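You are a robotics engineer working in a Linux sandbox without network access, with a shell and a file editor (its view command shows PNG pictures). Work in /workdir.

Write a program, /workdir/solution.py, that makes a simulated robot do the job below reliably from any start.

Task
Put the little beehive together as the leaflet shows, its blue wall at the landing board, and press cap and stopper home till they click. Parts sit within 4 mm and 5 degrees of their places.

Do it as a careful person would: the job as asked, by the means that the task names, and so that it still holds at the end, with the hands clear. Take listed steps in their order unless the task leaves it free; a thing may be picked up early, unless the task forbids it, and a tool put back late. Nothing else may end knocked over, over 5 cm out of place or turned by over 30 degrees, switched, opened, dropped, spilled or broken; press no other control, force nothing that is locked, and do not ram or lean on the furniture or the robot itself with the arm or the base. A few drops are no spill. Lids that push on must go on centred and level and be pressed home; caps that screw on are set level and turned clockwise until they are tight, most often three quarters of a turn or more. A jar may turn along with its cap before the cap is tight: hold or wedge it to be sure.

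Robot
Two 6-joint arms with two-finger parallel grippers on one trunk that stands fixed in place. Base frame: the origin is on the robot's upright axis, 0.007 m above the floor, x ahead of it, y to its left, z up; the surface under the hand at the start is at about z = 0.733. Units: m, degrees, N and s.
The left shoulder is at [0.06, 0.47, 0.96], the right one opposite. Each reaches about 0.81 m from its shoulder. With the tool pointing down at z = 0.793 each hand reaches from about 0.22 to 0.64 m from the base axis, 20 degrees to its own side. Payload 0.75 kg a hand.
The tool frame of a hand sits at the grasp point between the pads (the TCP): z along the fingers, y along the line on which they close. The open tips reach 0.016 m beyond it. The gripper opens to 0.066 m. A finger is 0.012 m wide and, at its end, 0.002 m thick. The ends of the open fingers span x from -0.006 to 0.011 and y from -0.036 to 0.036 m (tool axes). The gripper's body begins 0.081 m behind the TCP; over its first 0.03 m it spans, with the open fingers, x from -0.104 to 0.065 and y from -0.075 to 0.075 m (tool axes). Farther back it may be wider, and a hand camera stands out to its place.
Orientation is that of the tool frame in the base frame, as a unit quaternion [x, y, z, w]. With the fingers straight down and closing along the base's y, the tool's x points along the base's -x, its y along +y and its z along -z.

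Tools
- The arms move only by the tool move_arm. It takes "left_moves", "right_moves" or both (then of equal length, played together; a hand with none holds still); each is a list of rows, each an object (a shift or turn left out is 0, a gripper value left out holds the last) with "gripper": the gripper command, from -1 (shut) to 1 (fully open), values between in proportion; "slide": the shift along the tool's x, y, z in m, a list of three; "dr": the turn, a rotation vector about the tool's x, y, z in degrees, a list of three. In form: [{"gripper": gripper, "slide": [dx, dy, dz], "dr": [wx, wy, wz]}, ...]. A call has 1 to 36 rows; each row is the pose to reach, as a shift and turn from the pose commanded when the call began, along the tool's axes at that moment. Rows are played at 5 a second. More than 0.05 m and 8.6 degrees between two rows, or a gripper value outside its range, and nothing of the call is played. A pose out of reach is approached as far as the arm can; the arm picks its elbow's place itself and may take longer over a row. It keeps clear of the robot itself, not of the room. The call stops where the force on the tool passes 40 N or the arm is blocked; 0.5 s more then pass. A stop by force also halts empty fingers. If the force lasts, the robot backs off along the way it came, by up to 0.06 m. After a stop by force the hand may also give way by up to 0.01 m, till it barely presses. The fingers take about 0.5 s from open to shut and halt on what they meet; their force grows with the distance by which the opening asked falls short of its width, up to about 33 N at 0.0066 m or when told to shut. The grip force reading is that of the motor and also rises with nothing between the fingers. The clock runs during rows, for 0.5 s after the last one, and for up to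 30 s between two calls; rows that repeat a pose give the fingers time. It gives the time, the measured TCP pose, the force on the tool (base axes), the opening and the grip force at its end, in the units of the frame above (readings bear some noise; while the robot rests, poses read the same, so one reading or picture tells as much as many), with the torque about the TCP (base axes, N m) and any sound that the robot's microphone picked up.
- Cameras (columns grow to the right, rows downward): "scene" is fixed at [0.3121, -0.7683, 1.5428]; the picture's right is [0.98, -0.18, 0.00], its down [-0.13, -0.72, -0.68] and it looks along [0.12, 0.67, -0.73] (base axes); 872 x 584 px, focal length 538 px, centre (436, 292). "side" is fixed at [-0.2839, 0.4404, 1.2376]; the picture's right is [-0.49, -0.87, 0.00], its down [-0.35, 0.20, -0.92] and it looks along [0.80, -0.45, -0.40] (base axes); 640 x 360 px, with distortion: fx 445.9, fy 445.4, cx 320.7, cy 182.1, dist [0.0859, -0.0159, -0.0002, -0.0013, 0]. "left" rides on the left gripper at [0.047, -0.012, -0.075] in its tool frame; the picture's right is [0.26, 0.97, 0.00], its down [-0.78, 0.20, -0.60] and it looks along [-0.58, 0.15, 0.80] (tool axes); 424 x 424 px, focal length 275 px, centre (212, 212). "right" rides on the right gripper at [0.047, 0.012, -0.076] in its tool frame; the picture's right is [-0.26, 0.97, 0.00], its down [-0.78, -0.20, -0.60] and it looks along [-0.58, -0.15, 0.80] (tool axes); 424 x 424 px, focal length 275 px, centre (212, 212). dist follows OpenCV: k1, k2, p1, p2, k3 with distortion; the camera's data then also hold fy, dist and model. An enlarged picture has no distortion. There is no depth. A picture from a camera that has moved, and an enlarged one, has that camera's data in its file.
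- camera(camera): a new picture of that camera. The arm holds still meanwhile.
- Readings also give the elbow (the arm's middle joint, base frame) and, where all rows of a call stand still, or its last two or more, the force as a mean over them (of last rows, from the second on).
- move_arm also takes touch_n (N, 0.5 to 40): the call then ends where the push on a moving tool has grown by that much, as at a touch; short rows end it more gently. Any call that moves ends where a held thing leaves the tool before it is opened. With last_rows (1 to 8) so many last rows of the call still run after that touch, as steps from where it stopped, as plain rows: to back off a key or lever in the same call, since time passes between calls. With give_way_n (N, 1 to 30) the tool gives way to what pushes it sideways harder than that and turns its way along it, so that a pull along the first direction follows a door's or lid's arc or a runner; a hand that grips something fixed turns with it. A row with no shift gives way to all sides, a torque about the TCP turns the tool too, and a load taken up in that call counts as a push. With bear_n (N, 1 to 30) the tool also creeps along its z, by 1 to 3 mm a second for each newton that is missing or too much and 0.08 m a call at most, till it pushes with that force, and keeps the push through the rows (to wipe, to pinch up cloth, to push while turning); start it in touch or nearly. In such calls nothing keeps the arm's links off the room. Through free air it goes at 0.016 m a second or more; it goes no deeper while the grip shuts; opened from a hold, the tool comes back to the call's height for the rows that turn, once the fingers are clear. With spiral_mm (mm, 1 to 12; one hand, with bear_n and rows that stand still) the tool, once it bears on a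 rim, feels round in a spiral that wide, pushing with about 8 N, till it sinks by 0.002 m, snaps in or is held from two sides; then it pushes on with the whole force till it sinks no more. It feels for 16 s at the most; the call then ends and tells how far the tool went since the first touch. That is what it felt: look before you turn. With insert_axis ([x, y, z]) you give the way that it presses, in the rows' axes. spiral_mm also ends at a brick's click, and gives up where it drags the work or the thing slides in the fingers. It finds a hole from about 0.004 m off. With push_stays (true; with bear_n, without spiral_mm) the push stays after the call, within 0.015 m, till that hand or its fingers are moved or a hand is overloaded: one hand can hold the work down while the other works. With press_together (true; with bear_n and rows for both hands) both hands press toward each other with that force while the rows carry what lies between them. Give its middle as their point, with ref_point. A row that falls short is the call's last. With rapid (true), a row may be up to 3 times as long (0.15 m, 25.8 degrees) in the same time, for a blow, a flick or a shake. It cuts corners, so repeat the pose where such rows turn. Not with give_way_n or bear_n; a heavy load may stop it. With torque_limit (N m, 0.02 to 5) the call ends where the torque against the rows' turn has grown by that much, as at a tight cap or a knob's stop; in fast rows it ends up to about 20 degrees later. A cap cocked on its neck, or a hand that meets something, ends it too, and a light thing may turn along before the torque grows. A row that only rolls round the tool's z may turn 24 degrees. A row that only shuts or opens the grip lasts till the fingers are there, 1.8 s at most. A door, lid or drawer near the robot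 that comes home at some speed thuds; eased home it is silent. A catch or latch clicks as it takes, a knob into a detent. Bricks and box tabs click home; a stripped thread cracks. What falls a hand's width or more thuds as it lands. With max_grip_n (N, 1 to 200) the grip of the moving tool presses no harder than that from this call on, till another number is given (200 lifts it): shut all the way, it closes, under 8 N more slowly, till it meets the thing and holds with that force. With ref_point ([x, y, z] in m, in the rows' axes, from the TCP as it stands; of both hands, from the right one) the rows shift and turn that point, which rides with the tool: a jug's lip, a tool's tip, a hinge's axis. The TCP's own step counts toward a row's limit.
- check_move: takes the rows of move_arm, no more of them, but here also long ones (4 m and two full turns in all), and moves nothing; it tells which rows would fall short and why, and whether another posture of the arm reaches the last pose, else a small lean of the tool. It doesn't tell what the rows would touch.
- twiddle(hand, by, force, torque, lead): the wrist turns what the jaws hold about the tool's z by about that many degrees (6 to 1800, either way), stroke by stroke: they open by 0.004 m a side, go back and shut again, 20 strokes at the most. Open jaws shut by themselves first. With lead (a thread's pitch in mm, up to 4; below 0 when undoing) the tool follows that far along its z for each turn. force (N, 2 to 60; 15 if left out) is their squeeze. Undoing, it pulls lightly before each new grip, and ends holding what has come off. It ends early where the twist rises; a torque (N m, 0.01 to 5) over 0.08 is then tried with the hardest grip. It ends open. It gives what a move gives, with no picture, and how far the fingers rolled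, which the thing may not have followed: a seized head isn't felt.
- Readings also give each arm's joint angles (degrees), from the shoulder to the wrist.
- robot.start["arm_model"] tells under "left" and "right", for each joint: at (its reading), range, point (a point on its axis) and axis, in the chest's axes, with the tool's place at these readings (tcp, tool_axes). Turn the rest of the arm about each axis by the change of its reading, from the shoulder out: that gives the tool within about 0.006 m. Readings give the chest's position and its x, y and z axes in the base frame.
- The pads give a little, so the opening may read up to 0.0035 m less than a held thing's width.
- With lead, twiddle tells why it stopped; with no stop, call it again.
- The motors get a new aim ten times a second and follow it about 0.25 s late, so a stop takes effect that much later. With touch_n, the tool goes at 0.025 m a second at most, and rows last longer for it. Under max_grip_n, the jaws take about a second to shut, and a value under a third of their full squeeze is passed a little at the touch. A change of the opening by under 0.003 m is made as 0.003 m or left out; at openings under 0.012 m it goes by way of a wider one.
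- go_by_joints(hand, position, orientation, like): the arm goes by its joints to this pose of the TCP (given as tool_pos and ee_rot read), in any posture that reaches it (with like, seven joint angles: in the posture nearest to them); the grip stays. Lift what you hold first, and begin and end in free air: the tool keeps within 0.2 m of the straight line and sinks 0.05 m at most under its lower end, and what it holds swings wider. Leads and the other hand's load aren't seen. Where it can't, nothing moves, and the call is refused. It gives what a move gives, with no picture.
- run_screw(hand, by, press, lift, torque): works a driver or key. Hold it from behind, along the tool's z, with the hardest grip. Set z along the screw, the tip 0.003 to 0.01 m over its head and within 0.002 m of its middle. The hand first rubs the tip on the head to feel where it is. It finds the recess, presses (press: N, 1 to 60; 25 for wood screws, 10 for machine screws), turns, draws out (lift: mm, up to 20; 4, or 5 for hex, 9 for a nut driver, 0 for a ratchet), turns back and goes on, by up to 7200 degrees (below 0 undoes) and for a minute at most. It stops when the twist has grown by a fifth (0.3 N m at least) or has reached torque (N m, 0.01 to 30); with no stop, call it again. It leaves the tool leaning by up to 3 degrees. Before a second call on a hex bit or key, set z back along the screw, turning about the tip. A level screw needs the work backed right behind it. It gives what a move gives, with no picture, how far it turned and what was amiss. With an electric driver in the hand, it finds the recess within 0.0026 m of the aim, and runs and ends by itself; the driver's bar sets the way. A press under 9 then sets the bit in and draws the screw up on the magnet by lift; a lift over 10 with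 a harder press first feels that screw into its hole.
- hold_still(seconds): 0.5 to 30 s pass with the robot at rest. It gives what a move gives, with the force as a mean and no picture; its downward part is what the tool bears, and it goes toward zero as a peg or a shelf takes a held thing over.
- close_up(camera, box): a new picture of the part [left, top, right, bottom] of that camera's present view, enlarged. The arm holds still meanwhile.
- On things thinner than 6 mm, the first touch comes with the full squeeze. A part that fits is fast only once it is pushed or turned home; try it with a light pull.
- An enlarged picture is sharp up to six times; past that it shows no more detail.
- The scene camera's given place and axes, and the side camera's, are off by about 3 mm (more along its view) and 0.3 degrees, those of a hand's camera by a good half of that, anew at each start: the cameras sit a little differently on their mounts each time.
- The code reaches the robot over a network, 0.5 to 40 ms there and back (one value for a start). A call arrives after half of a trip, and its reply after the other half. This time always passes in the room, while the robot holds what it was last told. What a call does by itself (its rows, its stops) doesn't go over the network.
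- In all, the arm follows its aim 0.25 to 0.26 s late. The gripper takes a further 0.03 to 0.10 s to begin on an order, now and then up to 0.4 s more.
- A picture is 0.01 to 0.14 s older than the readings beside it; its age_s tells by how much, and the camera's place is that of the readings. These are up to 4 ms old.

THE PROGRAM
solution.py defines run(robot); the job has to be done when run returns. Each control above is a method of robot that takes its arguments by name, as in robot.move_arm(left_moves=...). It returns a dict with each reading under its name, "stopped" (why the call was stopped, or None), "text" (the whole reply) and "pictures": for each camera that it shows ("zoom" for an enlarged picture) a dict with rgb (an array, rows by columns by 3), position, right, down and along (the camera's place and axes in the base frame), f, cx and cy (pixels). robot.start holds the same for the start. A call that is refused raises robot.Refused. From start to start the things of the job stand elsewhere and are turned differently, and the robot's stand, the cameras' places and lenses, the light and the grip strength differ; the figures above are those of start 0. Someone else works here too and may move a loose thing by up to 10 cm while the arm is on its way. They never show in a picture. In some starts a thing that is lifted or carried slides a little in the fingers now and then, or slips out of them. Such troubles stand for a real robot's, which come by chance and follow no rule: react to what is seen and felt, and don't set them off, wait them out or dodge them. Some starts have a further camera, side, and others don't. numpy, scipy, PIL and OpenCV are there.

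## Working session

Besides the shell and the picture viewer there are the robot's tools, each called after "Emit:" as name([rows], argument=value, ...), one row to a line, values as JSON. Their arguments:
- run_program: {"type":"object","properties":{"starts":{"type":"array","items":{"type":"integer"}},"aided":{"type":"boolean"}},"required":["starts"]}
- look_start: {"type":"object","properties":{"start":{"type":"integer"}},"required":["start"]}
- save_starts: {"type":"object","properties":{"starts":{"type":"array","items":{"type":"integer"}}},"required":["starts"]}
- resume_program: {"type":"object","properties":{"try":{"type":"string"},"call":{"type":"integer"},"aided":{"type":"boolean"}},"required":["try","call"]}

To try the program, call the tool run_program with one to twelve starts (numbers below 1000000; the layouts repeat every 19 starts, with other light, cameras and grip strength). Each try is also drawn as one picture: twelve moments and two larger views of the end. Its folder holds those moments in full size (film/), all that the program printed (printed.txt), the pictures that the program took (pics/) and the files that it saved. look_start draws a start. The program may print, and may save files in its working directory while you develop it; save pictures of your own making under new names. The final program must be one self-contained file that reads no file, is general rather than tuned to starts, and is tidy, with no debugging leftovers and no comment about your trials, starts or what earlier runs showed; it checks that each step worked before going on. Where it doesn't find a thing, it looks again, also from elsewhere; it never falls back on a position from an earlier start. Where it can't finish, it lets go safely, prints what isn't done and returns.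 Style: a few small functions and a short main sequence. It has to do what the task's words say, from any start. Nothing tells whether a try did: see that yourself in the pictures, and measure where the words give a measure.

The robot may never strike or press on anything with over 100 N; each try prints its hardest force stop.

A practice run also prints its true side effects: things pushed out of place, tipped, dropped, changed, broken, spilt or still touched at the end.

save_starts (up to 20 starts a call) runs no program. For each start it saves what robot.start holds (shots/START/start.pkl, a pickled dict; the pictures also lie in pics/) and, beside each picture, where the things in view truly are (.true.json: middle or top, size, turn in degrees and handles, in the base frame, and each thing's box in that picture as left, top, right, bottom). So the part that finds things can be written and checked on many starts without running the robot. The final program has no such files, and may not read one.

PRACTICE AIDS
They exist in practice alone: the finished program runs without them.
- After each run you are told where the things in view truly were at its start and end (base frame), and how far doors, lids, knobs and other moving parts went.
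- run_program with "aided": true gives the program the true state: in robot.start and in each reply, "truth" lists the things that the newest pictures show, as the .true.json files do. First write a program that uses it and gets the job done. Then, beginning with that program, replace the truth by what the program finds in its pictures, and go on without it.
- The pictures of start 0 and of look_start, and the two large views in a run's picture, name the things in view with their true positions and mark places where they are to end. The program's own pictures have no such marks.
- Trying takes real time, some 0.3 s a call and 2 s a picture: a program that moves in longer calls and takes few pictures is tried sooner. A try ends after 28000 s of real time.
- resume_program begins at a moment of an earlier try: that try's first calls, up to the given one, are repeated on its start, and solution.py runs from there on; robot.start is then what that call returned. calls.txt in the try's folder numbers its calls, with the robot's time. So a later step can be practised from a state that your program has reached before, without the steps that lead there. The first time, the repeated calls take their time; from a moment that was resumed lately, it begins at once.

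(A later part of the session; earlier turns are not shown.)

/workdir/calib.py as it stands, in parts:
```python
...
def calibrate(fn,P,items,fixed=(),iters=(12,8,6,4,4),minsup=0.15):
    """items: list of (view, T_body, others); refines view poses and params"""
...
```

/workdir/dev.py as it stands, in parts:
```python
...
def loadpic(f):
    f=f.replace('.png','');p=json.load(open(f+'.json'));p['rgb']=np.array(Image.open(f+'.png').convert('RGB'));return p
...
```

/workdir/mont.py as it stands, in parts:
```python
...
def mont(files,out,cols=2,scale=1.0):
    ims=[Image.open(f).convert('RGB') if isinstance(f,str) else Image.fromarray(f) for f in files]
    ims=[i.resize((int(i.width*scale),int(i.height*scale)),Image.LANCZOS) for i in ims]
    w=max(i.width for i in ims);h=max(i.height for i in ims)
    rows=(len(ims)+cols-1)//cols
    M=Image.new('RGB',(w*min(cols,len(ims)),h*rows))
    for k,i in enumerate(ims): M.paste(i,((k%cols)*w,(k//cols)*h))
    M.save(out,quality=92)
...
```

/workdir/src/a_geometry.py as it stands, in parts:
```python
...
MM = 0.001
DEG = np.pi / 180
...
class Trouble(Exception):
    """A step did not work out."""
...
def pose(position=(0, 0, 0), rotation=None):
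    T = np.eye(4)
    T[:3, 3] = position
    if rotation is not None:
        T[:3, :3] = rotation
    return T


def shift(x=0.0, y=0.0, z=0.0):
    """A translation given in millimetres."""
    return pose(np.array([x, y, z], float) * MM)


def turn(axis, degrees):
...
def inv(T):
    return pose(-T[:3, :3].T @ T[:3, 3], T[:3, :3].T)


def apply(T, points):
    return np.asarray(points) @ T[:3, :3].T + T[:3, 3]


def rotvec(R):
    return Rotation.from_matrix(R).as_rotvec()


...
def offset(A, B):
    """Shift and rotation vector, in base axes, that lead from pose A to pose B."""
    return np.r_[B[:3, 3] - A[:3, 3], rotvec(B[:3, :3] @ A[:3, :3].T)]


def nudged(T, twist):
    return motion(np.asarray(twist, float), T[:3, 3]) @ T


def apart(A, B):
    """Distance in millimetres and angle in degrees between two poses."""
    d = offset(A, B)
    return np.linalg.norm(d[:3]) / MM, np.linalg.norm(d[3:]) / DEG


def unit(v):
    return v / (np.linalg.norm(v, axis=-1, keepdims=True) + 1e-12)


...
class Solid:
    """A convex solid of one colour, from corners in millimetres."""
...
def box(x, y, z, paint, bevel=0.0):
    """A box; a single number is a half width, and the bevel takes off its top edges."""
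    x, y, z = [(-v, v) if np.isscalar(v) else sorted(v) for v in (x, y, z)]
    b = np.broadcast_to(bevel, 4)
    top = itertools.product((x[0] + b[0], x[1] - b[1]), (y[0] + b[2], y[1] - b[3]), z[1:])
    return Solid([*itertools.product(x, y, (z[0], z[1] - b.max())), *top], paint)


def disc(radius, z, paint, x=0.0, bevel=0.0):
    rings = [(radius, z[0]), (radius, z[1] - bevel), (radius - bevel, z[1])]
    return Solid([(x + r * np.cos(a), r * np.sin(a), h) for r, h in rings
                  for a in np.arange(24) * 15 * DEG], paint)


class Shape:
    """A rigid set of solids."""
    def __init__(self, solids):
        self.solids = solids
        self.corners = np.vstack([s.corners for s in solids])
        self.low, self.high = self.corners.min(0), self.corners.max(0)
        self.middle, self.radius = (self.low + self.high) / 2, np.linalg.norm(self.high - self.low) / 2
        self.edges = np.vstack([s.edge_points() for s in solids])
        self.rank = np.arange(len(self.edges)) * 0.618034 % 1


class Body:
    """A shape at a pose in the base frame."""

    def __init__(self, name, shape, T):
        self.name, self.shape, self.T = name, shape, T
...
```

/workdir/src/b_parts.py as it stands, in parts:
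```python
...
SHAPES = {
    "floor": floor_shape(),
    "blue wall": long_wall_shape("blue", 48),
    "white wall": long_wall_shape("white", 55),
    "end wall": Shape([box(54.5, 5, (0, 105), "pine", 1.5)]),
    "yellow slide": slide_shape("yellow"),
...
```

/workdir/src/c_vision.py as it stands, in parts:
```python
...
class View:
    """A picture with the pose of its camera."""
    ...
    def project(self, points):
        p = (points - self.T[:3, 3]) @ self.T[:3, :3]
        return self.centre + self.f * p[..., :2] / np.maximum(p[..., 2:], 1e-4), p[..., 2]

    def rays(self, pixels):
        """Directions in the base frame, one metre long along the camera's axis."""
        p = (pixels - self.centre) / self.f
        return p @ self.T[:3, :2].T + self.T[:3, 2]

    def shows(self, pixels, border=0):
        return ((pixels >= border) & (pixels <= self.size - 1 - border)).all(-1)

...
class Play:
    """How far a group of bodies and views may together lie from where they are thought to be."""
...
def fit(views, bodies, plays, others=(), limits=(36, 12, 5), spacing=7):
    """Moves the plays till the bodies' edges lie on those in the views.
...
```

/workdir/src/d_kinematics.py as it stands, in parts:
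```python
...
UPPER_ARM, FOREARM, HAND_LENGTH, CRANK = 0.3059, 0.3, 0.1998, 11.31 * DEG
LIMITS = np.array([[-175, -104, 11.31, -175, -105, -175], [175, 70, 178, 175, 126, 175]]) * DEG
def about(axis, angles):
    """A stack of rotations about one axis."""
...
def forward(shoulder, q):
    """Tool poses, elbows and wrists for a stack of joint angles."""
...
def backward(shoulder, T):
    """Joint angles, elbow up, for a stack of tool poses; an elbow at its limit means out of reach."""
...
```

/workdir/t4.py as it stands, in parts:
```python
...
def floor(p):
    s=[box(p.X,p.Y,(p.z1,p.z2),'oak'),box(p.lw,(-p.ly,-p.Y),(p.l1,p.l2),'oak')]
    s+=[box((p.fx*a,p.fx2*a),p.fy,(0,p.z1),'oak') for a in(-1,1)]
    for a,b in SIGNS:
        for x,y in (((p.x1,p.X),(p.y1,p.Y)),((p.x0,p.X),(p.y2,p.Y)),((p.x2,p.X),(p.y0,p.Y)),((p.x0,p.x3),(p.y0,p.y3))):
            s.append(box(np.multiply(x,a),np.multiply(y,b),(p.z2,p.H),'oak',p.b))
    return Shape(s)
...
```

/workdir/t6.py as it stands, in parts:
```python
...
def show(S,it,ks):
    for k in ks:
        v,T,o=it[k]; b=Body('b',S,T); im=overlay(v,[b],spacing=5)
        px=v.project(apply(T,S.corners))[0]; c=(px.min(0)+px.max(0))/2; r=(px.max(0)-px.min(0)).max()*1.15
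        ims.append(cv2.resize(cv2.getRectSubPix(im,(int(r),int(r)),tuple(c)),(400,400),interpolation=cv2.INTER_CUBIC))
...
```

View /workdir/v/a.jpg

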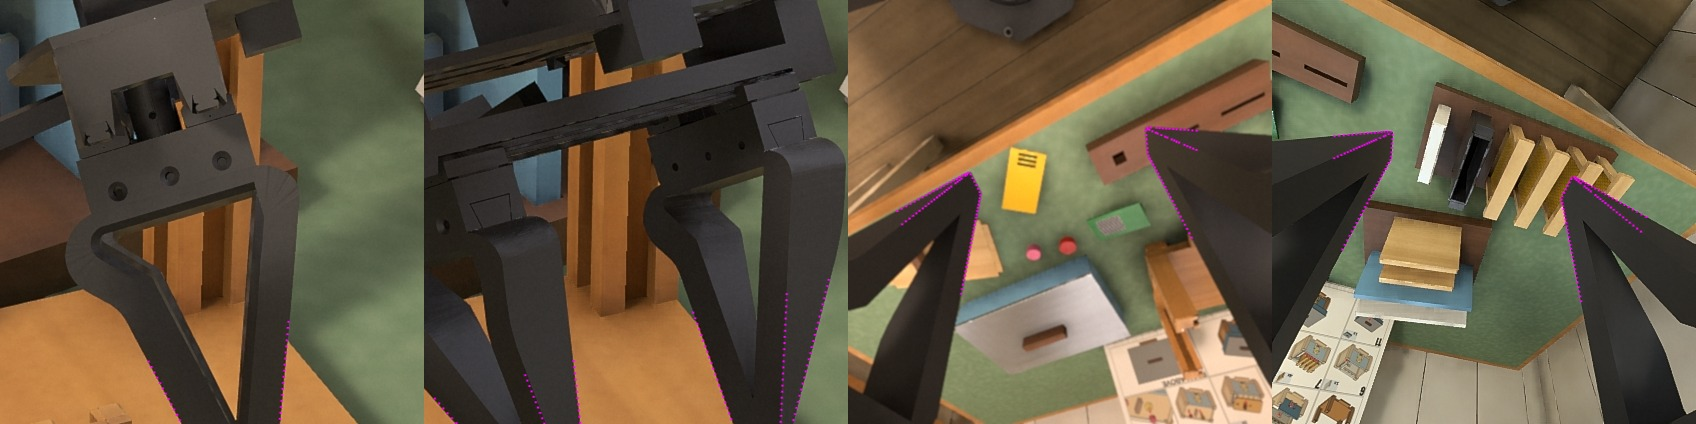

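```bash
cd /workdir
cat >> src/d_kinematics.py <<'E'


def jacobian(shoulder, q):
    T = forward(shoulder, np.vstack([q, q + 1e-5 * np.eye(6)]))[0]
    return np.array([offset(T[0], moved) for moved in T[1:]]).T / 1e-5


def strain(q):
    """How awkward postures are; infinite for those that the arm cannot or should not take."""
    d = q / DEG
    allowed = (((q > LIMITS[0] + 3 * DEG) & (q < LIMITS[1] - 3 * DEG)).all(-1) & (d[..., 2] > 20)
               & (d[..., 2] < 150) & (d[..., 4] > 15) & (np.abs(d[..., 3]) < 135) & (np.abs(d[..., 0]) < 110))
    cost = ((np.maximum(55 - d[..., 2], 0) / 20) ** 2 + (np.maximum(35 - d[..., 4], 0) / 15) ** 2
            + (np.maximum(d[..., 1] - 60, 0) / 6) ** 2 + (np.maximum(d[..., 4] - 112, 0) / 8) ** 2
            + (np.maximum(np.abs(d[..., 5]) - 155, 0) / 12) ** 2 + (d[..., 3] / 200) ** 2 + (d[..., 5] / 400) ** 2)
    return np.where(allowed, cost, np.inf)


# ---------------------------------------------------------------- the robot's own shape (millimetres)

def finger_tip(sign, half_gap, paint):
    sections = ((16.5, (-1.9, 8.0), (0, 1.3)), (-27.5, (-17.6, 16.8), (4.3, 21.1)))
    return Solid([(x, sign * (half_gap + y), z) for z, xs, ys in sections for x in xs for y in ys], paint)


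def finger_root(sign, half_gap):
    sections = ((-27, (-18, 17), (4, 21.5)), (-45, (-24, 28), (5, 25)), (-72, (-20, 22), (5, 25)))
    return Solid([(x, sign * (half_gap + y), z) for z, xs, ys in sections for x in xs for y in ys], "robot")


OPEN_FINGERS = Shape([part for s in (-1, 1) for part in (finger_tip(s, 33, "black"), finger_root(s, 33))])
FINGERS = {s: Shape([finger_tip(s, 0, "robot"), finger_root(s, 0)]) for s in (-1, 1)}
PALM = Shape([box(18, 76, (-100, -73), "robot"), box((-38, 22), 40, (-225, -100), "robot"),
              box((18, 65), 22, (-95, -70), "robot"), box((-114, -38), 25, (-135, -90), "robot")])
LINK = Shape([box(30, 30, (-30, 330), "robot")])
PINCH = np.array([3.0, 0.0, 15.0])
FINGER_BALLS = np.array([(x, y, z, r) for z, r, y, xs in (
    (15, 1.5, 0.9, (-0.5, 6.5)), (10, 2, 2.4, (-2, 7)), (4, 3, 4.1, (-3.5, 2, 7.5)), (-3, 4, 6, (-5, 1.5, 8)),
    (-11, 6, 8.2, (-6, 1, 8)), (-21, 8, 11, (-8, 8)), (-33, 11, 13.5, (-10, 10)), (-47, 13, 15, (-14, 0, 16)),
    (-64, 14, 15, (-9, 9))) for x in xs])
PALM_BALLS = np.array([(0, y, -87, 24) for y in range(-63, 64, 21)] + [
    (32, 0, -86, 22), (52, -11, -82, 18), (52, 11, -82, 18), (-10, 0, -120, 42), (-8, 0, -160, 48), (0, 0, -200, 52),
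    (-55, 0, -118, 24), (-82, -8, -114, 27), (-82, 8, -114, 27), (-97, -8, -108, 26), (-97, 8, -108, 26)])


def hand_balls(gap):
    """Balls (x, y, z, radius) that cover the hand, in the tool frame."""
    finger = FINGER_BALLS + [0, gap / 2, 0, 0]
    return np.vstack([finger, finger * [1, -1, 1, 1], PALM_BALLS]) * MM


def placed(T, balls):
    """Balls carried to each of a stack of poses."""
    centres = balls[..., :3] @ np.swapaxes(T[..., :3, :3], -1, -2) + T[..., None, :3, 3]
    return np.concatenate([centres, np.broadcast_to(balls[..., 3:], centres.shape[:-1] + (1,))], -1)


def arm_balls(shoulder, q, hand):
    """Balls that cover the whole arm, for a stack of postures."""
    T, elbow, wrist = forward(shoulder, q)
    share = np.linspace(0, 0.85, 6)[:, None]
    links = np.concatenate([elbow[:, None] + share * (end - elbow)[:, None] for end in (wrist, shoulder)], 1)
    return np.concatenate([placed(T, hand), np.concatenate([links, np.full_like(links[..., :1], 0.045)], -1)], 1)


def room(balls, bodies, enough=0.05):
    """For each set of balls, the least distance to the bodies."""
    flat = balls.reshape(-1, 4)
    least = np.full(len(flat), enough)
    for body in bodies:
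        shape = body.shape
        local = (flat[:, :3] - body.T[:3, 3]) @ body.T[:3, :3]
        near = np.nonzero((np.abs(local - shape.middle) - (shape.high - shape.middle)).max(1) < flat[:, 3] + enough)[0]
        local, radius, best = local[near], flat[near, 3], least[near]
        for middle, half in shape.blocks if len(near) else ():
            d = np.abs(local - middle) - half
            best = np.minimum(best, np.linalg.norm(np.maximum(d, 0), axis=1) + np.minimum(d.max(1), 0) - radius)
        least[near] = best
    return least.reshape(balls.shape[:-1]).min(-1)


def room_between(a, b):
    """The least distance between sets of balls."""
    p, q = a[..., :3], b[..., :3]
    square = (p * p).sum(-1)[..., :, None] + (q * q).sum(-1)[..., None, :] - 2 * p @ np.swapaxes(q, -1, -2)
    return (np.sqrt(np.abs(square)) - a[..., :, None, 3] - b[..., None, :, 3]).min((-1, -2))
E
python3 - <<'E'
s=open('/workdir/src/a_geometry.py').read()
s=s.replace("""        self.rank = np.arange(len(self.edges)) * 0.618034 % 1
""","""        self.rank = np.arange(len(self.edges)) * 0.618034 % 1
        self.blocks = [((s.corners.max(0) + s.corners.min(0)) / 2, np.ptp(s.corners, axis=0) / 2) for s in solids]
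        points = np.vstack([self.corners, self.edges[:, :3]])
        points = points[np.argsort(-np.linalg.norm((points - self.middle) / (self.high - self.low), axis=1))]
        points = points[np.unique(np.floor((points - self.middle) / (14 * MM)), axis=0, return_index=True)[1]]
        self.balls = np.c_[points, np.zeros(len(points))]
""")
open('/workdir/src/a_geometry.py','w').write(s)
E
cat > src/e_arm.py <<'E'
# ---------------------------------------------------------------- one arm

class Arm:
    """Moves one hand to true poses, allowing for joint friction and for the errors of the readings."""

    LOCAL = np.r_[[0.6 * MM] * 3, [0.2 * DEG] * 3] ** 2
    PRIOR = np.r_[np.array([0.5, 0.8, 0.8, 1.5, 1.5, 1.2, 0.4, 0.4, 0.4, 0.4, 0.7, 0.3, 0.3, 0.3, 0.15, 0.15]) * DEG,
                  [6 * MM] * 3, [0.6 * MM] * 3] ** 2

    def __init__(self, robot, side):
        start = robot.start
        self.robot, self.side = robot, side
        self.shoulder = start["chest position"] + np.array(start["arm_model"][side]["point"][1]) @ start["chest axes"]
        self.errors, self.covariance = np.zeros(28), np.diag(np.r_[self.LOCAL, self.PRIOR])
        self.lag = np.outer([-1, 1], [0.08, 0.7, 0.3, 0.15, 0.15, 0.05]) * DEG
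        self.falling = np.zeros(6, int)
        self.held, self.hold = None, None
        self.note(start)
        self.aim = self.read
        view = View(start["pictures"][side])
        fit([view], [Body("fingers", OPEN_FINGERS, self.read)], [Play([view], 2, 0.2)], limits=(18, 9, 4), spacing=3)
        self.mount = inv(self.read) @ view.T

    def note(self, reply):
        self.read = pose(reply[self.side + "_tool_pos"], Rotation.from_quat(reply[self.side + "_ee_rot"]).as_matrix())
        self.q = backward(self.shoulder, self.read)
        self.gap = reply[self.side + "_finger_gap"] / MM
        self.force = np.array(reply[self.side + "_wrist_force"])
        self.T = nudged(self.read, self.effects(self.q) @ self.errors)
        if self.held:
            self.held.T = self.T @ self.hold

    def effects(self, q):
        """How each kind of error moves the tool: a local one, joint zeros and gains, base and tool."""
        T, J = forward(self.shoulder, q)[0], jacobian(self.shoulder, q)
        lean = np.vstack([np.cross(np.eye(3), T[:3, 3] - self.shoulder).T, np.eye(3)])
        tool = np.kron(np.eye(2), T[:3, :3])
        return np.hstack([np.eye(6), J, J * (q - [0, 0.5, 1.2, 0, 1.2, 0]), lean[:, :2], tool[:, 3:5],
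                          np.eye(6)[:, :3], tool[:, :3]])

    def doubt(self):
        """How far off the hand may be, in millimetres and degrees."""
        A = self.effects(self.q)
        spread = np.sqrt(np.diag(A @ self.covariance @ A.T))
        return spread[:3].max() / MM, spread[3:].max() / DEG

    def learn(self, T, doubt):
        """Takes in a true pose of the hand that was seen in its camera."""
        A = self.effects(self.q)
        miss = offset(self.T, T)
        total = A @ self.covariance @ A.T + doubt + np.diag(self.LOCAL) / 10
        surprise = miss @ np.linalg.solve(total, miss) / 12
        if surprise > 1:
            self.covariance[:6, :6] += total * (surprise - 1)
            total = total * surprise
        gain = self.covariance @ A.T @ np.linalg.inv(total)
        self.errors += gain @ miss
        self.covariance -= gain @ total @ gain.T
        self.T = nudged(self.read, A @ self.errors)

    def joints_for(self, T):
        """The joint readings at which the hand truly has this pose."""
        q = backward(self.shoulder, T)
        for _ in range(2):
            q = backward(self.shoulder, nudged(T, -self.effects(q) @ self.errors))
        return q

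    def send(self, aims, gap=None):
        """Plays commanded poses; gives the text of the replies."""
        text = ""
        for first in range(0, len(aims), 36):
            chunk = aims[first:first + 36]
            rows = [{"slide": D[:3, 3].tolist(), "dr": (rotvec(D[:3, :3]) / DEG).tolist()} for D in inv(self.aim) @ chunk]
            if gap is not None:
                rows[0]["gripper"] = float(np.clip(gap / 33 - 1, -1, 1))
            reply = self.robot.move_arm(**{self.side + "_moves": rows})
            self.aim, text = chunk[-1], text + reply["text"]
            self.note(reply)
            if reply["stopped"]:
                self.aim = self.read
                raise Trouble(f"the {self.side} arm stopped: {reply['stopped']}")
        return text

    def follow(self, postures, gap=None, free=True):
        """Goes through joint postures, each joint led by the lag that its friction causes."""
        before, was_falling, aims = self.q, self.falling, [self.aim]
        mark = self.q if free else self.wanted
        for q in postures:
            moves = np.abs(q - mark) > 0.04 * DEG
            self.falling, mark = np.where(moves, q < mark, self.falling), np.where(moves, q, mark)
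            ordered = np.clip(q - self.lag[self.falling, range(6)], LIMITS[0] + DEG, LIMITS[1])
            aims += line(aims[-1], forward(self.shoulder, ordered)[0], 48, 8.3)
        self.wanted = mark
        text = self.send(np.array(aims[1:]), gap)
        way = np.abs(self.q - before).max() / DEG
        keep = np.exp(-way / 40)
        self.errors[:6] *= keep
        self.covariance[:6] *= keep
        self.covariance[:, :6] *= keep
        self.covariance[:6, :6] += np.diag(self.LOCAL) * (1 - keep ** 2)
        if free:
            change = self.q - ordered - self.lag[self.falling, range(6)]
            self.lag[self.falling, range(6)] += change * (1 if way > 3 else 0.8)
            self.lag[1 - self.falling, range(6)] += change * ((way > 12) | (self.falling == was_falling)) * 0.8
            self.lag = np.sort(self.lag, axis=0)
        return text

    def glide(self, T, step=15, gap=None, free=True):
        """Moves in a straight line, by so many millimetres a row."""
        return self.follow([self.joints_for(P) for P in line(self.T, T, step, 5)], gap, free)

    def settle(self, T, points, slack=(0.5, 0.5, 1.5), tries=8):
        """Creeps up on a pose till these points of the tool frame lie within the slack (mm, base axes)."""
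        slack, goal = np.array(slack) * MM, apply(T, points)
        for attempt in range(tries + 1):
            now = apply(self.T, points)
            miss = (goal - now) / slack
            if np.linalg.norm(miss, axis=1).max() < 1 + 0.08 * attempt or attempt == tries:
                break
            J = jacobian(self.shoulder, self.q)
            rows = np.vstack([(J[:3] + np.cross(J[3:].T, p - self.T[:3, 3]).T) / slack[:, None] for p in now])
            rows = np.vstack([rows / np.sqrt(len(now)), J[3:] / (0.6 * DEG)])
            want = np.r_[miss.ravel() / np.sqrt(len(now)), offset(self.T, T)[3:] / (0.6 * DEG)]
            self.follow([self.q + self.fewest_joints(rows, want)])
        return np.linalg.norm(miss, axis=1).max()

    def fewest_joints(self, rows, want):
        """The joint step that best meets rows @ step = want, given that each joint that moves scatters."""
        best, scatter = (np.inf, None), (rows ** 2).sum(0) * (0.05 * DEG) ** 2
        for used in map(np.array, list(itertools.product((False, True), repeat=6))[1:]):
            A, step = rows[:, used], np.zeros(6)
            step[used] = np.linalg.solve(A.T @ A + np.eye(used.sum()) / (6 * DEG) ** 2, A.T @ want)
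            turned = used & ((step < 0) != self.falling)
            cost = ((rows @ step - want) ** 2).sum() + scatter[used].sum() + 2 * scatter[turned].sum()
            best = min(best, (cost, step), key=lambda option: option[0])
        return best[1]

    def grip(self, gap):
        self.send(np.array([self.aim] * 2), gap)

    def bodies(self):
        """The arm as solids that hide things from the cameras."""
        _, elbow, wrist = forward(self.shoulder, self.q)
        waist = about("z", self.q[0])
        return [*(Body("finger", FINGERS[s], self.T @ shift(y=s * self.gap / 2)) for s in (-1, 1)),
                Body("palm", PALM, self.T),
                Body("forearm", LINK, pose(elbow, waist @ about("y", self.q[1] + self.q[2]))),
                Body("upper arm", LINK, pose(self.shoulder, waist @ about("y", self.q[1] + CRANK)))]

    def balls(self, postures=None, gap=None):
        """Balls that cover the arm and its load."""
        hand = hand_balls(self.gap if gap is None else gap)
        if self.held:
            hand = np.vstack([hand, placed(self.hold, self.held.shape.balls)])
        return arm_balls(self.shoulder, backward(self.shoulder, self.T[None]) if postures is None else postures, hand)
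E
python3 - <<'E'
s=open('/workdir/src/a_geometry.py').read()
s=s.replace('''def unit(v):''','''def line(A, B, mm, degrees):
    """Poses on the straight way from A to B, no farther apart than given."""
    n = int(max(np.divide(apart(A, B), (mm, degrees)))) + 1
    return [nudged(A, offset(A, B) * k / n) for k in range(1, n + 1)]


def unit(v):''')
open('/workdir/src/a_geometry.py','w').write(s)
E
cat > t14.py <<'E'
exec(open('t6.py').read().split('def feeder')[0])
out=pickle.load(open('v/hands.pkl','rb'))
def onplane(v,px,z):
    r=v.rays(np.array(px,float)); return v.T[:3,3]+r*(z-v.T[2,3])/r[2]
def holder(p):
    return Shape([box(p.X,p.Y,(0,p.H),'brown'),box((p.a-p.w,p.a+p.w),p.t,(p.H-1,p.H+.02),'black'),box((p.b-p.w,p.b+p.w),p.t,(p.H-1,p.H+.02),'black'),box((p.c-p.s,p.c+p.s),p.s,(p.H-1,p.H+.02),'black')])
def stopper(p): return Shape([disc(8.8,(0,p.z0),'red'),disc(p.r,(p.z0,p.z1),'red',bevel=1)])
def cap(p): return Shape([disc(p.r,(0,p.z1),'pink',bevel=1)])
n=4
TT,log=pickle.load(open(f'runs/005_start{n}/log.pkl','rb')); tz=out[n][1][0][1][2,3]
B=[Body(k,SHAPES[k],T) for k,T in out[n][1]]
sc=View(loadpic('shots/4/pics/000_scene')); fit([sc],B,[Play([sc],4,0.4)])
V=[]
for e,T in zip(log,out[n][2]):
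    for k in('full','zoom'): v=View(e[k]); v.T=T; V.append(v)
a,b=onplane(sc,(333,264),tz+.026),onplane(sc,(360,333),tz+.026)
T=pose((a+b)/2-[0,0,.026])@turn('z',np.arctan2(*(b-a)[1::-1])/DEG)
P=dict(X=101,Y=24,H=26,a=-70,b=0,w=23,t=2.5,c=72,s=8)
hb=Body('h',holder(NS(**P)),T); vs=[v for v in V if v.shows(v.project(hb.middle)[0],10) and v.project(hb.middle)[0][1]<(170 if v.f<300 else 400)]
print(fit(vs[:12],[hb],[Play([hb],(5,5,0),(0,0,3))],B).values())
it=[(v,hb.T,B) for v in vs]; keep=[v.T for v in vs]; S=calibrate(holder,P,it,iters=I); show(S,it,[0,-1])
for v,T in zip(vs,keep): v.T=T
for nm,px in (('stopper',(328,370)),('cap',(433,352))):
    b=Body(nm,SHAPES[nm],pose(onplane(sc,px,tz+.009)-[0,0,.009])); vs=[v for v in V if v.shows(v.project(b.middle)[0],25) and v.project(b.middle)[0][1]<(130 if v.f<300 else 350)]
    print(nm,len(vs),fit(vs,[b],[Play([b],3,0)],B).values(),(b.T[2,3]-tz)*1e3)
    vs.sort(key=lambda v:-v.f/v.project(b.middle)[1]); show(b.shape,[(v,b.T,[]) for v in vs],[0])
# leaflet corners and robot platform
for nm,px in dict(footL=(496,207),footR=(618,314),backR=(703,286)).items(): print(nm,onplane(sc,px,tz))
fl,fr=onplane(sc,(496,207),tz),onplane(sc,(618,314),tz); u=unit(fr-fl)
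for px,f in (((567,75),fl),((726,156),fr)):
    r=sc.rays(np.array(px,float)); print('top',sc.T[:3,3]+r*((f-sc.T[:3,3])@u)/(r@u)-f)
print(np.linalg.norm(fr-fl))
mont(ims,'v/a.jpg',4,0.8)
E
rm v/a.jpg; python3 t14.py 2>&1 | tail -12
```

```text
dict_values([(np.float64(0.20563624068912423), np.int64(1063))])
holder 21 / 21 sup 0.36 X=99.7(~0.4) Y=24.7 H=25.4(~0.3) a=-68.4(~0.9) b=2.3(~0.7) w=20.6(~0.5) t=3.8 c=69.7(~0.6) s=6.5(~0.3)
stopper 9 dict_values([(np.float64(0.37661882726157586), np.int64(82))]) 1.1012266327304898
cap 14 dict_values([(np.float64(0.5420331243258804), np.int64(67))]) 0.43186346534940245
footL [0.71 0.17 0.73]
footR [ 0.77 -0.24  0.73]
backR [ 0.96 -0.22  0.73]
top [0.15 0.02 0.27]
top [0.15 0.02 0.26]
0.40539512091992513
```

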